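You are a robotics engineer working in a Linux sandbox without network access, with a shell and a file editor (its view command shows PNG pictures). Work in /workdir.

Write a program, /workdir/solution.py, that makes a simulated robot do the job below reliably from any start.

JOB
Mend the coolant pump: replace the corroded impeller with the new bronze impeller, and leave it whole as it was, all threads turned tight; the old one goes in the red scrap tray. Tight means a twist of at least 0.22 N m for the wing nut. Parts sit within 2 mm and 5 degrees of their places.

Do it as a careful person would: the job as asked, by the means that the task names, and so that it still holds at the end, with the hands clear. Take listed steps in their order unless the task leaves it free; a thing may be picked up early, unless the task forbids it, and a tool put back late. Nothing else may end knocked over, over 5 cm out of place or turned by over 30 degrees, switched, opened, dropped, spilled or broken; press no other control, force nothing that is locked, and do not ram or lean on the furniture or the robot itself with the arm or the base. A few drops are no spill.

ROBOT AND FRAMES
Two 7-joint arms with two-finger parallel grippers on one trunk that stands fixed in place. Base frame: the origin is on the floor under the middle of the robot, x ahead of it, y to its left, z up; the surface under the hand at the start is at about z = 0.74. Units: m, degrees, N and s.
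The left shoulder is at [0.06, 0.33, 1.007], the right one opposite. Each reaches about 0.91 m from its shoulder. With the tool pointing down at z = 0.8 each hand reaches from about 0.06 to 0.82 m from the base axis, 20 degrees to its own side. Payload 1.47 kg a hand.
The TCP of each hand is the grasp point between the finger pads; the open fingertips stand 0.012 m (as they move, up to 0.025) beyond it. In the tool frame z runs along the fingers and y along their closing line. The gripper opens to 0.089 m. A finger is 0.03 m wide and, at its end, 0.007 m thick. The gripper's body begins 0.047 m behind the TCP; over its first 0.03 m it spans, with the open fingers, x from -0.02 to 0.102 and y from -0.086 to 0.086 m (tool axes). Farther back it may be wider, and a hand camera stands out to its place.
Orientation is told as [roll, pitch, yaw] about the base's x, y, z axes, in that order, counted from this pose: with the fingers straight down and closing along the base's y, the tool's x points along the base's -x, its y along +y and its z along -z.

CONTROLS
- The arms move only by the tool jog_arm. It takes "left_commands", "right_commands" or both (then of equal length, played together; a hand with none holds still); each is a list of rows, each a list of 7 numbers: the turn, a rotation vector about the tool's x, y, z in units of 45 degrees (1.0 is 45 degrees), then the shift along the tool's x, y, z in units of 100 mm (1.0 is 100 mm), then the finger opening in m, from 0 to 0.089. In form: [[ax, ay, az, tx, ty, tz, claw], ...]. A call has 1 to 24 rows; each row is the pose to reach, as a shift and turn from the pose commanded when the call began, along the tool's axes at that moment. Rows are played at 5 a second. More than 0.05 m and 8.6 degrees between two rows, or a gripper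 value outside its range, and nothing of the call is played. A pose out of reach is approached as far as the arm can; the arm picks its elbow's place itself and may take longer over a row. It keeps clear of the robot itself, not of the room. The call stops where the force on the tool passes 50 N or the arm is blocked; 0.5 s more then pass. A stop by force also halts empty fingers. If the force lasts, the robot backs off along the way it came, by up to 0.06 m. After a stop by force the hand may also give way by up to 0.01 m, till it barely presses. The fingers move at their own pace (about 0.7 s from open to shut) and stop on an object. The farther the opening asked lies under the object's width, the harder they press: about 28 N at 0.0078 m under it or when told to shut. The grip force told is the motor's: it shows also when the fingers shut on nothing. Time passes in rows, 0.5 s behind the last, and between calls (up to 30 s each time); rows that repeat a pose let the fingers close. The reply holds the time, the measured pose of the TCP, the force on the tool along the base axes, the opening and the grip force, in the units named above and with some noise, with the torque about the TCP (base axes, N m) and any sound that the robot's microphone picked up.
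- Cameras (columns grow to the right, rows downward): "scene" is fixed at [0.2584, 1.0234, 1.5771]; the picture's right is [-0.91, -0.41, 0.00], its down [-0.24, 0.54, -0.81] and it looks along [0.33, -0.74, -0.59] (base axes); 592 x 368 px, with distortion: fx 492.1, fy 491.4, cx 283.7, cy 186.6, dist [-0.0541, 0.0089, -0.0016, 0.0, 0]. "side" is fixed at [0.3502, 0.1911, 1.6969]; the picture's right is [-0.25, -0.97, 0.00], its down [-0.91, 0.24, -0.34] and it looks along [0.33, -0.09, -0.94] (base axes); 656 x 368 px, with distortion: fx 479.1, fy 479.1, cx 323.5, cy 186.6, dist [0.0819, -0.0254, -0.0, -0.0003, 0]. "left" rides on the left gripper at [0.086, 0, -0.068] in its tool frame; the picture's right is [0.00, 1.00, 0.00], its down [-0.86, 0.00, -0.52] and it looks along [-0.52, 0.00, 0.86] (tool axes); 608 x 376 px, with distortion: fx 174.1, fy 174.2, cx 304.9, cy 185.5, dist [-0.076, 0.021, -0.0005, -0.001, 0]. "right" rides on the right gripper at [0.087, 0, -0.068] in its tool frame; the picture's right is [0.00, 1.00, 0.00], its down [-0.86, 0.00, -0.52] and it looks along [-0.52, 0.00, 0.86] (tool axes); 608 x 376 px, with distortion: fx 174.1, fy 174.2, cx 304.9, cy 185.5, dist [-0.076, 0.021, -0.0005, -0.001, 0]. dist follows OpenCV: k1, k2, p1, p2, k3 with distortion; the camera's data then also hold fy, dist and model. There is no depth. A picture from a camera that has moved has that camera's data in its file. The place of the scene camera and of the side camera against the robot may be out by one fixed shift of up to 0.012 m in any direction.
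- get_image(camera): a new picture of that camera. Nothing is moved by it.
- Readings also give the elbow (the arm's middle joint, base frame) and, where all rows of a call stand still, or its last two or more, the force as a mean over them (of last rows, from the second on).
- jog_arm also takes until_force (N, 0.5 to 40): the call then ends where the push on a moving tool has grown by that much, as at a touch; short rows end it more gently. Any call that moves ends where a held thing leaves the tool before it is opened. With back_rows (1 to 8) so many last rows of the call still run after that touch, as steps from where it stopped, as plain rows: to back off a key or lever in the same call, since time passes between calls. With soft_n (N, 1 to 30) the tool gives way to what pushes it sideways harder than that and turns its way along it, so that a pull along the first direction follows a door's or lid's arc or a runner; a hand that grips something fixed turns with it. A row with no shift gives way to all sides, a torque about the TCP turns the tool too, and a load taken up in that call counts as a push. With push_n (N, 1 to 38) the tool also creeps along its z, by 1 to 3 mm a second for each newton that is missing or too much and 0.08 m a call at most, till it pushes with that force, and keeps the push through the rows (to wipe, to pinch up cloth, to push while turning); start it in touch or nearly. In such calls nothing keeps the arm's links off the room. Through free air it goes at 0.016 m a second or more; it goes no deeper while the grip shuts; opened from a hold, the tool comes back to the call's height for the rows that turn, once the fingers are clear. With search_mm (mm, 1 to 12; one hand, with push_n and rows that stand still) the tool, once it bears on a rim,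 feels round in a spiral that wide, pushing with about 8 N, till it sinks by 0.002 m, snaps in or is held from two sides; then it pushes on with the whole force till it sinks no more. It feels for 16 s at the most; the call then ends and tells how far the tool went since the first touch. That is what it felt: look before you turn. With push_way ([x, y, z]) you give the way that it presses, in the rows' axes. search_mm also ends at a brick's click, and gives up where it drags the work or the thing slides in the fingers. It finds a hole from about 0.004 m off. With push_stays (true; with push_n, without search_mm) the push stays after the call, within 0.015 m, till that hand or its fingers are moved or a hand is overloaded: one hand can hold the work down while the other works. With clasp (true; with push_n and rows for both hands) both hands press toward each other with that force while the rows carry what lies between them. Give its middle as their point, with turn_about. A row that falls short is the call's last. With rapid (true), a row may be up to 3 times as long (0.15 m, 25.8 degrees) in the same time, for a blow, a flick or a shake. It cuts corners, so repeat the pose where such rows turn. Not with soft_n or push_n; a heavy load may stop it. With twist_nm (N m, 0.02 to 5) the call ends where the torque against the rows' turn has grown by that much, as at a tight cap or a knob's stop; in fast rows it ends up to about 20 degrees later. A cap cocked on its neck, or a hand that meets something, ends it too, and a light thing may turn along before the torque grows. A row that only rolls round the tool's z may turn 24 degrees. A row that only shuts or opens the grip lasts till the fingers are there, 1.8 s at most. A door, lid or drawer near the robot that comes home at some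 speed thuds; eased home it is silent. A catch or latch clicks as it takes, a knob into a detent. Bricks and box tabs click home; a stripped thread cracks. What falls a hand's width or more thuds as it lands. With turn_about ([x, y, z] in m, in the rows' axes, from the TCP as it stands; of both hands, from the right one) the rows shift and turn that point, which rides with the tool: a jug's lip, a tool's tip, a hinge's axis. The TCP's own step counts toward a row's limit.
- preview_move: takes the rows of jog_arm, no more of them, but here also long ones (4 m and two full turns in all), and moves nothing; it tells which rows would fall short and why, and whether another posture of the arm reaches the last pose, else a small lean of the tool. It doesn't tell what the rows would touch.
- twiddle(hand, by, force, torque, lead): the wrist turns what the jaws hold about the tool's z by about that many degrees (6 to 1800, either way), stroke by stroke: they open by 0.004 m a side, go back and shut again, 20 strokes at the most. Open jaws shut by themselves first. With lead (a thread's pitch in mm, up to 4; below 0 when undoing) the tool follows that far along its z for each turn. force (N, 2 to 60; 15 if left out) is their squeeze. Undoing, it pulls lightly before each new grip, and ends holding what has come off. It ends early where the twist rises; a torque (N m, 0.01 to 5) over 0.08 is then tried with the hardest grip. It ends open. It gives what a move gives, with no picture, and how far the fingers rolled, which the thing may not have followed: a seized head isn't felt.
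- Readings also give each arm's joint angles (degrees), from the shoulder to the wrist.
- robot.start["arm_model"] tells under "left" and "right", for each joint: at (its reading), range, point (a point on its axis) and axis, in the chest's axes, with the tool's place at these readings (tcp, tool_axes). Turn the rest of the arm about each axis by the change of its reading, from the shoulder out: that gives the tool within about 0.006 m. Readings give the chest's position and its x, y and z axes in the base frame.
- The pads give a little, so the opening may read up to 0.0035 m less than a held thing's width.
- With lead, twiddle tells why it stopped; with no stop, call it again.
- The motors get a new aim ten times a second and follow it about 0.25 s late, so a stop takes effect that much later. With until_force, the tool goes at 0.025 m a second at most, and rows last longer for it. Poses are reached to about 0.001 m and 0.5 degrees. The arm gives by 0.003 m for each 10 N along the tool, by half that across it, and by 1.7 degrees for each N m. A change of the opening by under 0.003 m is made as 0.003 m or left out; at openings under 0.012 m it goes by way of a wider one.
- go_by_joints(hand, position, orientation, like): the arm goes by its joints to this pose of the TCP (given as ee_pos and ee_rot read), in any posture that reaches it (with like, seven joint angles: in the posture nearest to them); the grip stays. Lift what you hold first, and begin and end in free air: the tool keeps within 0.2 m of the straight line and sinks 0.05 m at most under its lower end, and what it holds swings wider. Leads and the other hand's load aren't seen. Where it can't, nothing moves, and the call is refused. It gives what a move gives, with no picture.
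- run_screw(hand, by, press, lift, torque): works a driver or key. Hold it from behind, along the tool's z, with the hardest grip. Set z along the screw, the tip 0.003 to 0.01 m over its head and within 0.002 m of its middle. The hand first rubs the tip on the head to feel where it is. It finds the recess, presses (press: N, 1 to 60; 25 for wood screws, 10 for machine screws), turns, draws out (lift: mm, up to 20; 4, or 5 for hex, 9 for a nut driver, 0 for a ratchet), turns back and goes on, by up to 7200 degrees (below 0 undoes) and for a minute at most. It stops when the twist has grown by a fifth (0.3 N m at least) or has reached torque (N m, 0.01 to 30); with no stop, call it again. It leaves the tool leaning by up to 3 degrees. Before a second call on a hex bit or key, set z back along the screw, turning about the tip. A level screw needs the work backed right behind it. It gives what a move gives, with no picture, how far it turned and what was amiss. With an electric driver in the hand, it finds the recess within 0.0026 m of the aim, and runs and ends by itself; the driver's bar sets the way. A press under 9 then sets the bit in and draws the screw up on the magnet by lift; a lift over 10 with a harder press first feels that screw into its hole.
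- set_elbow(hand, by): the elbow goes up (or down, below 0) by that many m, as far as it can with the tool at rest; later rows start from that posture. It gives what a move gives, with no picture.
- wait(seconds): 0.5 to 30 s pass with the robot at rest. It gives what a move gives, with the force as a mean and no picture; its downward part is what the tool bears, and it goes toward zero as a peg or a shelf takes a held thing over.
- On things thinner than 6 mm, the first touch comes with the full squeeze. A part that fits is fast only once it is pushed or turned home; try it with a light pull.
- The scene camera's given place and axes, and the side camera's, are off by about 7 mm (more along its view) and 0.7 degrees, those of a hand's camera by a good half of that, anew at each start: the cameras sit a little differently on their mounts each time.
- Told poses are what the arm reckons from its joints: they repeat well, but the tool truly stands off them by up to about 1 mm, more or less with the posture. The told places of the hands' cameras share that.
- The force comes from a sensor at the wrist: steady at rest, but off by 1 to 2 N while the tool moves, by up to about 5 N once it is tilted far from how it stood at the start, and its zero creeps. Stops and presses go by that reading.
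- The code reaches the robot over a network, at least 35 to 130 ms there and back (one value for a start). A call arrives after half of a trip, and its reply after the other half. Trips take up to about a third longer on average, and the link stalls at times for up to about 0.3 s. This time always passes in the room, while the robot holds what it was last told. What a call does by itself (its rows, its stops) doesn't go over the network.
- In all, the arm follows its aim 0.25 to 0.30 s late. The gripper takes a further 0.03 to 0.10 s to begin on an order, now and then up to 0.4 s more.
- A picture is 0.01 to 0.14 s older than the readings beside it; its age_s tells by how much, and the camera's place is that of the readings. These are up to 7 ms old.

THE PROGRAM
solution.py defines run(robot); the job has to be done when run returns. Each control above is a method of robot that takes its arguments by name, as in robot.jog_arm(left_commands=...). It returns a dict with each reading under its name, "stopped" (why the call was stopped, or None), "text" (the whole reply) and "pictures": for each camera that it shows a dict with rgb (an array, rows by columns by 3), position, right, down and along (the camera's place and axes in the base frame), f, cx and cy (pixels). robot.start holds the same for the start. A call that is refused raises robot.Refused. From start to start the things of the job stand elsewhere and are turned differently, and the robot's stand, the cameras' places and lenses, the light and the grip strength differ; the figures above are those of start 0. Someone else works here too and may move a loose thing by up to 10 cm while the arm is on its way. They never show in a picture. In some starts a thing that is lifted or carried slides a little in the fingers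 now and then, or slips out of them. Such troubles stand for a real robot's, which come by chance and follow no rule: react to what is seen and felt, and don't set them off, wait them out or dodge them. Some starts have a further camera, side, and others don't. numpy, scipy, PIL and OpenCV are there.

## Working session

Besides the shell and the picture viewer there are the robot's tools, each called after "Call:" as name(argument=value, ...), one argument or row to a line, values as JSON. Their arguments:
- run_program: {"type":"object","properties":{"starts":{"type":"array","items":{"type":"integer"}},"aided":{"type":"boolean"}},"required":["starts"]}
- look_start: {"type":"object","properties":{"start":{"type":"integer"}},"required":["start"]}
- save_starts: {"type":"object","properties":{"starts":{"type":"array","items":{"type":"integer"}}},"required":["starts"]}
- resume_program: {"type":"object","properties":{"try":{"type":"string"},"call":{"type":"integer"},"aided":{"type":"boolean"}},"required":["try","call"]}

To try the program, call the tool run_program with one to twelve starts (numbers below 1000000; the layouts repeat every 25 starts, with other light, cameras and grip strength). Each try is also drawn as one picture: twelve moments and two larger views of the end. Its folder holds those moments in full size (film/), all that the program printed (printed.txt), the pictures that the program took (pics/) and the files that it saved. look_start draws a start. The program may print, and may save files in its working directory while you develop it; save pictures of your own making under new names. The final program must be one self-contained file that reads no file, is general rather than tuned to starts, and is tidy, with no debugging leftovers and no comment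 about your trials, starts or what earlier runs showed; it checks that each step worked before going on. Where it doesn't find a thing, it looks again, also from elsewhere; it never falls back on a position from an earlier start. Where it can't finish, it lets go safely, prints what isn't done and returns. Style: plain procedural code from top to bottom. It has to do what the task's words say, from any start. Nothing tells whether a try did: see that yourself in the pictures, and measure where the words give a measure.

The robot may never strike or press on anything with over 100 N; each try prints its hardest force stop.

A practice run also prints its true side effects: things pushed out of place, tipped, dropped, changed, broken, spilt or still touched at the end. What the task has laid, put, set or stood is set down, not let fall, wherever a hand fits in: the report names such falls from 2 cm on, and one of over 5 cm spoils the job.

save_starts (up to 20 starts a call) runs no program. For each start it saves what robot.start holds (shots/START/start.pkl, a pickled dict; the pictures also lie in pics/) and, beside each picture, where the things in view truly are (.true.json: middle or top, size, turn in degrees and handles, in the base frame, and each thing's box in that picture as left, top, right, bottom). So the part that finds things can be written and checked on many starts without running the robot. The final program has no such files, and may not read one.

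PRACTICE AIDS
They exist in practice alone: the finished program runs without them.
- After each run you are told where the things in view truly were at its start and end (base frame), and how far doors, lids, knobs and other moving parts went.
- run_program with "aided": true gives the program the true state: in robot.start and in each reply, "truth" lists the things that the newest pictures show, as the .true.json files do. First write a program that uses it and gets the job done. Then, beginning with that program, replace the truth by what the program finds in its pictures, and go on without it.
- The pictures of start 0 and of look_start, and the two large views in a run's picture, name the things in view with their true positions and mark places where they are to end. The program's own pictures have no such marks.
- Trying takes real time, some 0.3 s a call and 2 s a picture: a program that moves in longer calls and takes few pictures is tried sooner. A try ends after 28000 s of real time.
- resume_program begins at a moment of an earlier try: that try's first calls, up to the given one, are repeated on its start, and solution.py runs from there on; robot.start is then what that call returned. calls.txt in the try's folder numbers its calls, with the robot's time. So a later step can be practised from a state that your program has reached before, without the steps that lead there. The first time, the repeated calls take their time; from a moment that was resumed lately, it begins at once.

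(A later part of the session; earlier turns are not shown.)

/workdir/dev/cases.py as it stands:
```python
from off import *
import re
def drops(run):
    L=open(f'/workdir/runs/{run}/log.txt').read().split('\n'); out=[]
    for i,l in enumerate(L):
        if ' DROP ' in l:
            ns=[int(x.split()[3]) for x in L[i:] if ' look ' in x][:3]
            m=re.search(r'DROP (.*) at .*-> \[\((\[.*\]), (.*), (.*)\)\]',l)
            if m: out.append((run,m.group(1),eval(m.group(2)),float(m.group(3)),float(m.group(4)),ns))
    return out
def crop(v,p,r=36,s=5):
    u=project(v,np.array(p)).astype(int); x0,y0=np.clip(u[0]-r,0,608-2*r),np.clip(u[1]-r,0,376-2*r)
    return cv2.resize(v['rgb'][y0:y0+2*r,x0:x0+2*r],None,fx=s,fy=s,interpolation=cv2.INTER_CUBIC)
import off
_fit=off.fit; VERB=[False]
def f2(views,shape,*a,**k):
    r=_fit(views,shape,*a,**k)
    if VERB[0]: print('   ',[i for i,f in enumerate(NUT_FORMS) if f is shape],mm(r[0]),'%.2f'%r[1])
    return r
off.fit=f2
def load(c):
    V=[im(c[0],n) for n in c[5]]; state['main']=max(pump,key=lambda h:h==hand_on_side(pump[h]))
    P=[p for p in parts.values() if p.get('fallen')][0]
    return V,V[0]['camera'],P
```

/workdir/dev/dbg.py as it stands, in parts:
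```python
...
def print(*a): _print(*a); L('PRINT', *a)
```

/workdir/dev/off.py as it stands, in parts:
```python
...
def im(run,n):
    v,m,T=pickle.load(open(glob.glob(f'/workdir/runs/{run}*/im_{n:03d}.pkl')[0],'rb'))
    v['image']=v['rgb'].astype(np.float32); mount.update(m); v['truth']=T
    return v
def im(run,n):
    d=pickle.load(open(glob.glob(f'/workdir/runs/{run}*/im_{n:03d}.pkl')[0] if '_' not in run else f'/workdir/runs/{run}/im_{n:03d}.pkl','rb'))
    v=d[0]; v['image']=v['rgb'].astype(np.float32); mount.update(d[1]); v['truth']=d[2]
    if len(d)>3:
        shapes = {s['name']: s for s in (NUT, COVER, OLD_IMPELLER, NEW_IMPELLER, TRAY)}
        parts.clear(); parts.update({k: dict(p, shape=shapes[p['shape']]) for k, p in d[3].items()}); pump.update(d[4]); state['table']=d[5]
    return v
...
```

Call:
run_program(
  starts=[100,101,102,103,104,105,106,107,108,109,110,111],
)

```text
start 100: the program ran to its end; ended at 905 s after 458 calls; force stops 0; side effects: none; picture: runs/031_start100/film.png
truly, at the start (base frame, m): bronze impeller middle [0.711, 0.372, 0.754], turned -107.0 degrees; pump cover middle [0.671, 0.13, 0.824], turned -90.0 degrees; wing nut middle [0.726, 0.13, 0.822], turned -90.0 degrees; wing nut middle [0.627, 0.187, 0.822], turned -90.0 degrees; wing nut middle [0.627, 0.073, 0.822], turned -90.0 degrees; corroded impeller middle [0.66, 0.13, 0.797], turned -90.0 degrees; scrap top [0.677, -0.083, 0.744], turned -102.0 degrees; red scrap tray middle [0.677, -0.083, 0.755], turned -102.0 degrees
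truly, at the end (base frame, m): bronze impeller middle [0.66, 0.13, 0.797], turned -150.0 degrees; pump cover middle [0.672, 0.13, 0.824], turned -90.0 degrees; wing nut middle [0.726, 0.13, 0.822], turned 159.0 degrees; wing nut middle [0.627, 0.187, 0.822], turned 83.0 degrees; wing nut middle [0.627, 0.073, 0.822], turned 172.0 degrees; corroded impeller middle [0.676, -0.083, 0.758], turned 28.0 degrees; scrap top [0.677, -0.083, 0.744], turned -102.0 degrees
The pump is mended.

start 101: the program ran to its end; ended at 984 s after 478 calls; force stops 0; side effects: none; picture: runs/031_start101/film.png
truly, at the start (base frame, m): bronze impeller middle [0.637, 0.302, 0.754], turned -11.0 degrees; pump cover middle [0.671, 0.13, 0.824], turned -90.0 degrees; wing nut middle [0.726, 0.13, 0.822], turned -90.0 degrees; wing nut middle [0.627, 0.187, 0.822], turned -90.0 degrees; wing nut middle [0.627, 0.073, 0.822], turned -90.0 degrees; corroded impeller middle [0.66, 0.13, 0.797], turned -90.0 degrees; scrap top [0.589, -0.033, 0.744], turned -83.0 degrees; red scrap tray middle [0.589, -0.033, 0.755], turned -83.0 degrees
truly, at the end (base frame, m): bronze impeller middle [0.66, 0.13, 0.797], turned -30.0 degrees; pump cover middle [0.671, 0.131, 0.824], turned -90.0 degrees; wing nut middle [0.726, 0.13, 0.822], turned 165.0 degrees; wing nut middle [0.627, 0.187, 0.822], turned 88.0 degrees; wing nut middle [0.627, 0.073, 0.822], turned 177.0 degrees; corroded impeller middle [0.589, -0.033, 0.758], turned -112.0 degrees; scrap top [0.589, -0.033, 0.744], turned -83.0 degrees
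The pump is mended.

start 102: the program ran to its end; ended at 925 s after 457 calls; force stops 0; side effects: none; picture: runs/031_start102/film.png
truly, at the start (base frame, m): bronze impeller middle [0.612, 0.16, 0.754], turned -44.0 degrees; pump cover middle [0.622, -0.02, 0.824], turned -90.0 degrees; wing nut middle [0.676, -0.02, 0.822], turned -90.0 degrees; wing nut middle [0.577, 0.037, 0.822], turned -90.0 degrees; wing nut middle [0.577, -0.077, 0.822], turned -90.0 degrees; corroded impeller middle [0.61, -0.02, 0.797], turned -90.0 degrees; scrap top [0.71, -0.244, 0.744], turned -96.0 degrees; red scrap tray middle [0.71, -0.244, 0.755], turned -96.0 degrees
truly, at the end (base frame, m): bronze impeller middle [0.61, -0.019, 0.797], turned -30.0 degrees; pump cover middle [0.622, -0.02, 0.824], turned -90.0 degrees; wing nut middle [0.676, -0.02, 0.822], turned 130.0 degrees; wing nut middle [0.577, 0.037, 0.822], turned 109.0 degrees; wing nut middle [0.577, -0.077, 0.822], turned -141.0 degrees; corroded impeller middle [0.712, -0.245, 0.758], turned -98.0 degrees; scrap top [0.71, -0.244, 0.744], turned -96.0 degrees
The pump is mended.

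start 103: the program ran to its end; ended at 963 s after 475 calls; force stops 0; side effects: none; picture: runs/031_start103/film.png
truly, at the start (base frame, m): bronze impeller middle [0.527, 0.133, 0.754], turned -95.0 degrees; pump cover middle [0.672, -0.07, 0.824], turned -90.0 degrees; wing nut middle [0.726, -0.07, 0.822], turned -90.0 degrees; wing nut middle [0.627, -0.013, 0.822], turned -90.0 degrees; wing nut middle [0.627, -0.127, 0.822], turned -90.0 degrees; corroded impeller middle [0.66, -0.07, 0.797], turned -90.0 degrees; scrap top [0.688, -0.251, 0.744], turned -95.0 degrees
truly, at the end (base frame, m): bronze impeller middle [0.66, -0.07, 0.797], turned -150.0 degrees; pump cover middle [0.671, -0.07, 0.824], turned -90.0 degrees; wing nut middle [0.726, -0.07, 0.822], turned -5.0 degrees; wing nut middle [0.627, -0.013, 0.822], turned 111.0 degrees; wing nut middle [0.627, -0.127, 0.822], turned -155.0 degrees; corroded impeller middle [0.691, -0.252, 0.758], turned -95.0 degrees; scrap top [0.688, -0.251, 0.744], turned -95.0 degrees
the cover slipped out of the fingers; trying again
The pump is mended.

start 104: the program ran to its end; ended at 962 s after 470 calls; force stops 0; side effects: none; picture: runs/031_start104/film.png
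truly, at the start (base frame, m): bronze impeller middle [0.737, -0.015, 0.754], turned -109.0 degrees; pump cover middle [0.621, -0.07, 0.824], turned -90.0 degrees; wing nut middle [0.676, -0.07, 0.822], turned -90.0 degrees; wing nut middle [0.577, -0.013, 0.822], turned -90.0 degrees; wing nut middle [0.577, -0.127, 0.822], turned -90.0 degrees; corroded impeller middle [0.61, -0.07, 0.797], turned -90.0 degrees; scrap top [0.638, -0.288, 0.744], turned -114.0 degrees
truly, at the end (base frame, m): bronze impeller middle [0.61, -0.07, 0.797], turned 30.0 degrees; pump cover middle [0.621, -0.069, 0.824], turned -90.0 degrees; wing nut middle [0.676, -0.07, 0.822], turned 130.0 degrees; wing nut middle [0.577, -0.013, 0.822], turned 112.0 degrees; wing nut middle [0.577, -0.127, 0.822], turned -148.0 degrees; corroded impeller middle [0.638, -0.289, 0.758], turned -96.0 degrees; scrap top [0.638, -0.288, 0.744], turned -114.0 degrees
The pump is mended.

start 105: the program ran to its end; ended at 954 s after 452 calls; force stops 0; side effects: none; picture: runs/031_start105/film.png
truly, at the start (base frame, m): bronze impeller middle [0.706, 0.14, 0.754], turned -150.0 degrees; pump cover middle [0.672, -0.02, 0.824], turned -90.0 degrees; wing nut middle [0.726, -0.02, 0.822], turned -90.0 degrees; wing nut middle [0.627, 0.037, 0.822], turned -90.0 degrees; wing nut middle [0.627, -0.077, 0.822], turned -90.0 degrees; corroded impeller middle [0.66, -0.02, 0.797], turned -90.0 degrees; scrap top [0.681, -0.258, 0.744], turned -78.0 degrees; red scrap tray middle [0.681, -0.258, 0.755], turned -78.0 degrees
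truly, at the end (base frame, m): bronze impeller middle [0.66, -0.019, 0.797], turned -150.0 degrees; pump cover middle [0.671, -0.019, 0.824], turned -90.0 degrees; wing nut middle [0.726, -0.02, 0.822], turned 173.0 degrees; wing nut middle [0.627, 0.037, 0.822], turned 118.0 degrees; wing nut middle [0.627, -0.077, 0.822], turned -144.0 degrees; corroded impeller middle [0.682, -0.258, 0.758], turned -99.0 degrees; scrap top [0.681, -0.258, 0.744], turned -78.0 degrees
The pump is mended.

start 106: the program ran to its end; ended at 908 s after 450 calls; force stops 0; side effects: none; picture: runs/031_start106/film.png
truly, at the start (base frame, m): bronze impeller middle [0.725, -0.04, 0.754], turned -110.0 degrees; pump cover middle [0.622, -0.02, 0.824], turned -90.0 degrees; wing nut middle [0.676, -0.02, 0.822], turned -90.0 degrees; wing nut middle [0.577, 0.037, 0.822], turned -90.0 degrees; wing nut middle [0.577, -0.077, 0.822], turned -90.0 degrees; corroded impeller middle [0.61, -0.02, 0.797], turned -90.0 degrees; scrap top [0.612, -0.251, 0.744], turned -101.0 degrees; red scrap tray middle [0.612, -0.251, 0.755], turned -101.0 degrees
truly, at the end (base frame, m): bronze impeller middle [0.61, -0.02, 0.797], turned 30.0 degrees; pump cover middle [0.621, -0.02, 0.824], turned -90.0 degrees; wing nut middle [0.676, -0.02, 0.822], turned 137.0 degrees; wing nut middle [0.577, 0.037, 0.822], turned 111.0 degrees; wing nut middle [0.577, -0.077, 0.822], turned -147.0 degrees; corroded impeller middle [0.615, -0.252, 0.758], turned -92.0 degrees; scrap top [0.612, -0.251, 0.744], turned -101.0 degrees; red scrap tray middle [0.612, -0.251, 0.755], turned -101.0 degrees
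The pump is mended.

start 107: the program ran to its end; ended at 521 s after 241 calls; force stops 0; side effects: none; picture: runs/031_start107/film.png
truly, at the start (base frame, m): bronze impeller middle [0.68, 0.21, 0.754], turned -72.0 degrees; pump cover middle [0.621, 0.08, 0.824], turned -90.0 degrees; wing nut middle [0.676, 0.08, 0.822], turned -90.0 degrees; wing nut middle [0.577, 0.137, 0.822], turned -90.0 degrees; wing nut middle [0.577, 0.023, 0.822], turned -90.0 degrees; corroded impeller middle [0.61, 0.08, 0.797], turned -90.0 degrees; scrap top [0.607, -0.238, 0.744], turned -67.0 degrees; red scrap tray middle [0.607, -0.238, 0.755], turned -67.0 degrees
truly, at the end (base frame, m): bronze impeller middle [0.68, 0.21, 0.754], turned -72.0 degrees; pump cover middle [0.508, 0.264, 0.76], turned -70.0 degrees; wing nut middle [0.465, 0.053, 0.75], turned 179.0 degrees; wing nut middle [0.473, 0.137, 0.75], turned -168.0 degrees; wing nut middle [0.488, -0.035, 0.75], turned 173.0 degrees; corroded impeller middle [0.517, -0.166, 0.754], turned 11.0 degrees; scrap top [0.612, -0.252, 0.744], turned -62.0 degrees; red scrap tray middle [0.612, -0.252, 0.755], turned -62.0 degrees
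the corroded impeller slipped out of the fingers; trying again
Stopped because the corroded impeller is nowhere to be seen. Not done: put the corroded impeller in the scrap tray; fit the bronze impeller; put the cover back; screw the wing nuts on; tighten the wing nuts

start 108: the program ran to its end; ended at 930 s after 458 calls; force stops 0; side effects: none; picture: runs/031_start108/film.png
truly, at the start (base frame, m): bronze impeller middle [0.423, 0.23, 0.754], turned 29.0 degrees; pump cover middle [0.621, 0.08, 0.824], turned -90.0 degrees; wing nut middle [0.676, 0.08, 0.822], turned -90.0 degrees; wing nut middle [0.577, 0.137, 0.822], turned -90.0 degrees; wing nut middle [0.577, 0.023, 0.822], turned -90.0 degrees; corroded impeller middle [0.61, 0.08, 0.797], turned -90.0 degrees; scrap top [0.64, -0.201, 0.744], turned -81.0 degrees; red scrap tray middle [0.64, -0.201, 0.755], turned -81.0 degrees
truly, at the end (base frame, m): bronze impeller middle [0.61, 0.08, 0.797], turned 30.0 degrees; pump cover middle [0.621, 0.08, 0.824], turned -90.0 degrees; wing nut middle [0.676, 0.08, 0.822], turned 151.0 degrees; wing nut middle [0.577, 0.137, 0.822], turned 83.0 degrees; wing nut middle [0.577, 0.023, 0.822], turned 173.0 degrees; corroded impeller middle [0.643, -0.2, 0.758], turned -91.0 degrees; scrap top [0.64, -0.201, 0.744], turned -81.0 degrees
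The pump is mended.

start 109: the program ran to its end; ended at 1378 s after 739 calls; force stops 0; side effects: none; picture: runs/031_start109/film.png
truly, at the start (base frame, m): bronze impeller middle [0.59, 0.204, 0.754], turned -75.0 degrees; pump cover middle [0.621, 0.03, 0.824], turned -90.0 degrees; wing nut middle [0.676, 0.03, 0.822], turned -90.0 degrees; wing nut middle [0.577, 0.087, 0.822], turned -90.0 degrees; wing nut middle [0.577, -0.027, 0.822], turned -90.0 degrees; corroded impeller middle [0.61, 0.03, 0.797], turned -90.0 degrees; scrap top [0.651, -0.287, 0.744], turned -79.0 degrees; red scrap tray middle [0.651, -0.287, 0.755], turned -79.0 degrees
truly, at the end (base frame, m): bronze impeller middle [0.61, 0.03, 0.797], turned -90.0 degrees; pump cover middle [0.622, 0.029, 0.824], turned -90.0 degrees; wing nut middle [0.676, 0.03, 0.822], turned -28.0 degrees; wing nut middle [0.577, 0.087, 0.822], turned 61.0 degrees; wing nut middle [0.577, -0.027, 0.822], turned 175.0 degrees; corroded impeller middle [0.651, -0.29, 0.758], turned -101.0 degrees; scrap top [0.651, -0.287, 0.744], turned -79.0 degrees
the wing nut slipped out of the fingers; trying again
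a wing nut does not stand yet; trying again
a wing nut does not stand yet; trying again
a wing nut does not stand yet; trying again
a wing nut does not stand yet; trying again
a wing nut does not stand yet; trying again
The pump is mended.

start 110: the program ran to its end; ended at 915 s after 450 calls; force stops 0; side effects: none; picture: runs/031_start110/film.png
truly, at the start (base frame, m): bronze impeller middle [0.595, 0.103, 0.754], turned 59.0 degrees; pump cover middle [0.621, -0.07, 0.824], turned -90.0 degrees; wing nut middle [0.676, -0.07, 0.822], turned -90.0 degrees; wing nut middle [0.577, -0.013, 0.822], turned -90.0 degrees; wing nut middle [0.577, -0.127, 0.822], turned -90.0 degrees; corroded impeller middle [0.61, -0.07, 0.797], turned -90.0 degrees; scrap top [0.601, -0.283, 0.744], turned -62.0 degrees; red scrap tray middle [0.601, -0.283, 0.755], turned -62.0 degrees
truly, at the end (base frame, m): bronze impeller middle [0.61, -0.07, 0.797], turned 30.0 degrees; pump cover middle [0.622, -0.07, 0.824], turned -90.0 degrees; wing nut middle [0.676, -0.07, 0.822], turned 130.0 degrees; wing nut middle [0.577, -0.013, 0.822], turned 116.0 degrees; wing nut middle [0.577, -0.127, 0.822], turned -146.0 degrees; corroded impeller middle [0.601, -0.284, 0.758], turned -92.0 degrees; scrap top [0.601, -0.283, 0.744], turned -62.0 degrees; red scrap tray middle [0.601, -0.283, 0.755], turned -62.0 degrees
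The pump is mended.

start 111: the program ran to its end; ended at 971 s after 491 calls; force stops 0; side effects: none; picture: runs/031_start111/film.png
truly, at the start (base frame, m): bronze impeller middle [0.71, 0.233, 0.754], turned 53.0 degrees; pump cover middle [0.621, 0.08, 0.824], turned -90.0 degrees; wing nut middle [0.676, 0.08, 0.822], turned -90.0 degrees; wing nut middle [0.577, 0.137, 0.822], turned -90.0 degrees; wing nut middle [0.577, 0.023, 0.822], turned -90.0 degrees; corroded impeller middle [0.61, 0.08, 0.797], turned -90.0 degrees; scrap top [0.534, -0.203, 0.744], turned -105.0 degrees; red scrap tray middle [0.534, -0.203, 0.755], turned -105.0 degrees
truly, at the end (base frame, m): bronze impeller middle [0.61, 0.081, 0.797], turned 30.0 degrees; pump cover middle [0.621, 0.081, 0.824], turned -90.0 degrees; wing nut middle [0.676, 0.08, 0.822], turned 152.0 degrees; wing nut middle [0.577, 0.137, 0.822], turned 69.0 degrees; wing nut middle [0.577, 0.023, 0.822], turned -137.0 degrees; corroded impeller middle [0.535, -0.204, 0.758], turned -125.0 degrees; scrap top [0.534, -0.203, 0.744], turned -105.0 degrees; red scrap tray middle [0.534, -0.203, 0.755], turned -105.0 degrees
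a wing nut sits askew in the fingers; trying again
The pump is mended.
```

```bash
cd /workdir/runs; awk '/STEP scrap/{f=1} f' 031_start107/log.txt | grep -v '   fit\|RECOVER' | cut -c1-200 | head -14; echo; awk '/PRINT/{f=1} f' 031_start109/log.txt | grep 'PRINT\|FOUND\|plan\|lower\|fingers 0.000' | cut -c1-190 | head -34; echo; grep -B7 -A7 'askew' 031_start111/log.txt | grep -v '   fit\|RECOVER' | cut -c1-200; cd ../dev; cat > /tmp/v.py <<'E'
import sys; sys.path.insert(0,'/workdir/dev')
from cases import *
L=open('/workdir/runs/031_start107/log.txt').read().split('PRINT')[1].split('\n')
ns=[int(x.split()[3]) for x in L if ' look ' in x]
cv2.imwrite('/workdir/v/a.png',np.hstack([im('031_start107',n)['rgb'] for n in ns[3:6]])[...,::-1])
E
python3 /tmp/v.py
```

```text
 406.8 #163 STEP scrap_old_impeller
 406.8 #163   plan corroded impeller [609.7 79.3 782.1|0.2 0.0 0.0] ('right', '[609.7 79.3 798.1|-23.3 0.0 0.0]', '[608.2 -250.1 759.1|-30.1 0.4 0.1]') cpu 0.5
 423.8 #172   fingers 0.000 r [609.6 80.3 798.7|-23.3 0.3 -0.0] F [0.5, 2.0, -0.1] T [0.08, -0.15, 0.01] o 0.0238 25.0
 428.5 #176    !! jog_arm ['stopped in row 8 (right hand): the held thing left the tool; the commanded pose is now the measured one']
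 430.6 #176 PRINT the corroded impeller slipped out of the fingers; trying again
 432.9 #178   fingers 0.046 r [608.3 -97.4 855.3|-27.2 0.3 0.2] F [-1.1, -0.2, -0.1] T [0.03, -0.16, 0.01] o 0.0461 0.1
 437.6 #184    look 13 right
 440.7 #187    look 14 right
 443.6 #190    look 15 right
 454.6 #194    look 16 right
 457.4 #197    look 17 right
 460.3 #200    look 18 right
 469.4 #202    look 19 right
 474.6 #206    look 20 right

 362.9 #140 PRINT the wing nut slipped out of the fingers; trying again
 395.0 #163   FOUND wing nut [478.2 -52.9 740.4|2451.1 0.0 0.0] True 
 395.0 #163   plan wing nut [478.2 -52.9 740.4|2451.1 0.0 0.0] ('right', '[478.2 -52.9 737.4|-68.9 0.0 0.0]', '[492.0 -88.0 736.8|-8.9 0.0 0.0]') cpu 0.1
 416.7 #172   fingers 0.000 r [478.7 -52.5 739.4|-68.8 0.0 -0.1] F [-0.9, -0.8, 5.6] T [-0.02, 0.04, 0.01] o 0.0387 28.6
 431.7 #179   lower True sank 32.3 r [428.2 215.6 752.5|-123.9 51.4 -34.5] F [0.4, -0.3, 1.4] T [-0.07, 0.1, 0.06] o 0.0387 27.8
 457.9 #201   FOUND wing nut [442.3 221.7 740.5|2369.4 0.0 0.0] True 
 457.9 #201 PRINT a wing nut does not stand yet; trying again
 481.6 #215   FOUND wing nut [442.3 221.5 740.6|2369.9 0.0 0.0] True 
 481.6 #215   plan wing nut [442.3 221.5 740.6|2369.9 0.0 0.0] ('left', '[442.3 221.5 737.6|209.9 0.0 0.0]', '[492.0 -88.0 736.8|-10.1 0.0 0.0]') cpu 0.0
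 494.4 #221   fingers 0.000 l [442.5 221.0 739.4|210.1 0.0 0.0] F [-0.4, 0.3, 3.5] T [0.0, 0.07, 0.02] o 0.0387 27.5
 510.4 #228   lower True sank 31.9 l [479.7 -128.5 752.9|132.7 -45.7 -41.9] F [0.4, 0.9, 1.4] T [0.01, 0.06, -0.12] o 0.0387 27.4
 522.5 #241   FOUND wing nut [480.3 -135.9 738.0|2257.6 0.0 0.0] True 
 522.5 #241 PRINT a wing nut does not stand yet; trying again
 546.8 #255   FOUND wing nut [475.3 -136.7 737.9|2265.6 0.0 0.0] True 
 546.8 #255   plan wing nut [475.3 -136.7 737.9|2265.6 0.0 0.0] ('left', '[475.3 -136.7 734.9|105.6 0.0 0.0]', '[492.0 -88.0 736.8|-14.4 0.0 0.0]') cpu 0.0
 566.8 #263   fingers 0.000 l [475.5 -137.3 739.2|105.8 -0.1 -0.0] F [0.1, -0.2, 7.0] T [0.03, 0.19, 0.04] o 0.0387 27.2
 580.8 #270   lower True sank 32.0 l [480.6 -127.9 752.8|132.4 -45.8 -41.9] F [0.8, 0.8, 1.0] T [-0.01, 0.11, -0.15] o 0.0387 27.5
 592.5 #283   FOUND wing nut [483.4 -139.7 740.2|2267.2 0.0 0.0] True 
 592.5 #283 PRINT a wing nut does not stand yet; trying again
 616.8 #297   FOUND wing nut [484.4 -134.8 738.7|2262.1 0.0 0.0] True 
 616.8 #297   plan wing nut [484.4 -134.8 738.7|2262.1 0.0 0.0] ('left', '[484.4 -134.8 735.7|102.1 0.0 0.0]', '[492.0 -88.0 736.8|-7.9 0.0 0.0]') cpu 0.0
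 637.0 #305   fingers 0.000 l [485.0 -135.8 739.0|101.9 -0.2 -0.0] F [0.4, -0.6, 5.9] T [0.03, 0.14, 0.02] o 0.0387 28.2
 651.0 #312   lower True sank 32.1 l [480.2 -127.8 752.7|132.3 -45.8 -41.6] F [0.8, 0.3, 0.6] T [0.0, 0.08, -0.13] o 0.0387 27.7
 662.5 #325   FOUND wing nut [488.5 -129.7 738.0|2313.9 0.0 0.0] True 
 662.5 #325 PRINT a wing nut does not stand yet; trying again
 685.6 #339   FOUND wing nut [488.1 -129.0 738.5|2312.3 0.0 0.0] True 
 685.6 #339   plan wing nut [488.1 -129.0 738.5|2312.3 0.0 0.0] ('left', '[488.1 -129.0 735.5|152.3 0.0 0.0]', '[492.0 -88.0 736.8|-7.7 0.0 0.0]') cpu 0.0
 706.0 #347   fingers 0.000 l [489.0 -129.7 739.0|152.1 -0.1 -0.2] F [-0.1, 0.1, 7.7] T [0.02, 0.18, 0.01] o 0.0387 28.2
 721.0 #354   lower True sank 32.0 l [479.9 -128.3 752.8|132.3 -45.9 -41.7] F [1.0, 0.3, 1.0] T [0.03, 0.1, -0.13] o 0.0387 28.0
 734.3 #367   FOUND wing nut [488.8 -131.8 740.2|2310.0 0.0 0.0] True 
 734.3 #367 PRINT a wing nut does not stand yet; trying again
 757.5 #381   FOUND wing nut [488.8 -131.4 740.5|2309.9 0.0 0.0] True 
 757.5 #381   plan wing nut [488.8 -131.4 740.5|2309.9 0.0 0.0] ('left', '[488.8 -131.4 737.5|149.9 0.0 0.0]', '[492.0 -88.0 736.8|-10.1 0.0 0.0]') cpu 0.0
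 779.7 #389   fingers 0.000 l [489.5 -131.8 739.1|150.0 -0.1 -0.2] F [0.1, 0.1, 3.4] T [0.01, 0.1, 0.01] o 0.0381 27.6

 689.9 #320   located wing nut False [540.9 226.7 739.7|2349.8 0.0 0.0] 
 689.9 #320   plan wing nut [540.9 226.7 739.7|2349.8 0.0 0.0] ('left', '[540.9 226.7 747.8|189.8 4.1 -23.6]', '[577.5 22.8 827.5|40.4 -15.6 18.3]') cpu 0.2
 702.6 #324    look 29 left
 702.6 #324   located wing nut True [541.1 226.3 739.7|2349.7 0.0 0.0] 
 706.2 #327   fingers 0.000 l [542.2 226.3 751.3|189.8 4.0 -24.0] F [-1.8, 0.2, 8.0] T [0.05, -0.08, 0.02] o 0.0035 25.6
 708.3 #329 PRINT a wing nut sits askew in the fingers; trying again
 714.3 #335    look 30 left
 714.3 #335   grip [5.8 -0.0 -10.1|2159.9 -0.1 -24.3] -> [5.8 -0.0 -10.1|2159.9 -0.1 -24.3] 
 718.9 #336   lower True sank 35.1 l [465.5 104.1 751.4|172.7 -3.2 -24.0] F [-0.1, -0.1, 0.8] T [0.01, -0.02, 0.02] o 0.0035 25.4
 720.5 #337   fingers 0.046 l [465.5 104.1 751.3|172.7 -3.2 -24.0] F [0.0, -0.1, 0.6] T [0.01, 0.02, 0.02] o 0.0461 0.1
 721.3 #338   released wing nut [464.4 104.2 739.8|2332.6 0.0 0.1] 
 722.3 #339   fingers 0.058 l [465.1 104.6 779.1|172.7 -3.2 -24.0] F [-0.2, 0.1, 0.2] T [-0.01, -0.03, 0.01] o 0.0579 0.0
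```

View /workdir/v/a.png

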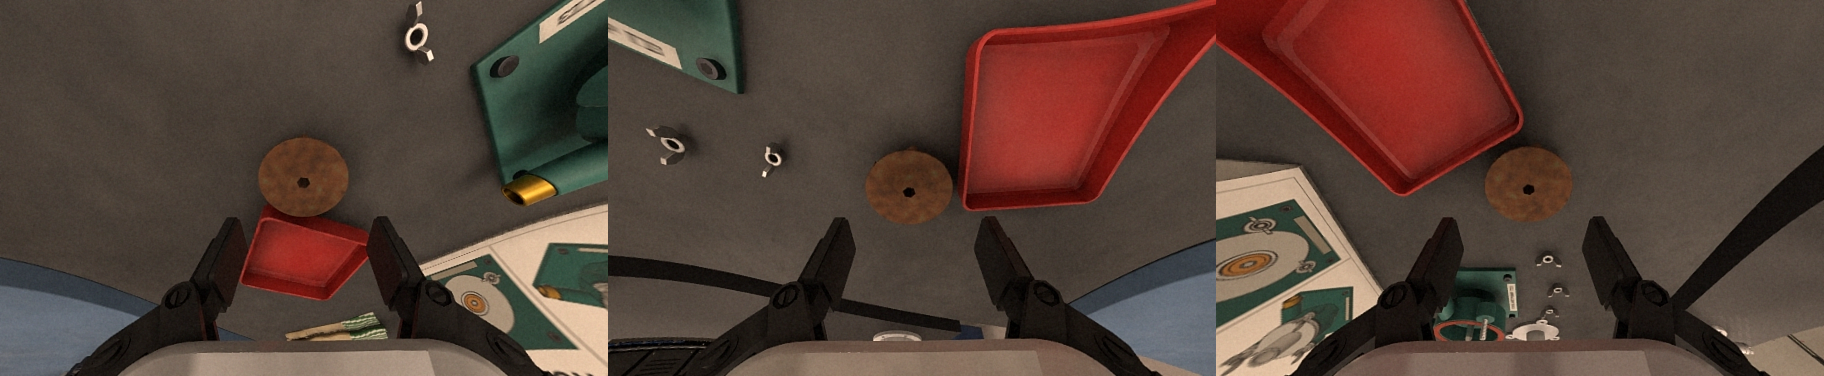

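```bash
cd /workdir/dev; cat > /tmp/v.py <<'E'
import sys; sys.path.insert(0,'/workdir/dev')
from cases import *
import re
L=open('/workdir/runs/031_start109/log.txt').read().split('\n')
rows=[]
for i,l in enumerate(L):
    if 'FOUND' in l and any('plan' in x for x in L[i+1:i+3]):
        ns=[int(x.split()[3]) for x in L[:i] if ' look ' in x][-3:]
        p=np.array([float(x) for x in re.search(r'\[(.*?)\|(\S+)',l).group(1).split()])/1000
        fits=[x for x in L[i-30:i] if ' fit ' in x]
        k=max(j for j in range(i) if ' look ' in L[j])
        print(l[:90], [x.split()[-1] for x in L[k+1:i]])
        V=[im('031_start109',n) for n in ns]
        rows.append(np.vstack([crop(v,p+[0,0,0.008],32,4) for v in V]))
cv2.imwrite('/workdir/v/a.png',np.hstack(rows)[...,::-1])
E
python3 /tmp/v.py
```

```text
 395.0 #163   FOUND wing nut [478.2 -52.9 740.4|2451.1 0.0 0.0] True  ['0.35', '0.94', '0.94', '0.95', '0.30']
 481.6 #215   FOUND wing nut [442.3 221.5 740.6|2369.9 0.0 0.0] True  ['0.37', '0.90', '0.90', '0.91', '0.39']
 546.8 #255   FOUND wing nut [475.3 -136.7 737.9|2265.6 0.0 0.0] True  ['0.30', '0.92', '0.93', '0.93', '0.24']
 616.8 #297   FOUND wing nut [484.4 -134.8 738.7|2262.1 0.0 0.0] True  ['0.29', '0.94', '0.94', '0.94', '0.25']
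 685.6 #339   FOUND wing nut [488.1 -129.0 738.5|2312.3 0.0 0.0] True  ['0.34', '0.94', '0.93', '0.94', '0.33']
 757.5 #381   FOUND wing nut [488.8 -131.4 740.5|2309.9 0.0 0.0] True  ['0.25', '0.98', '0.34', '0.98', '0.33']
 807.5 #409   FOUND wing nut [470.1 -116.5 739.9|2363.8 0.0 0.0] True  ['0.94', '0.31', '0.31', '0.28', '0.47']
```

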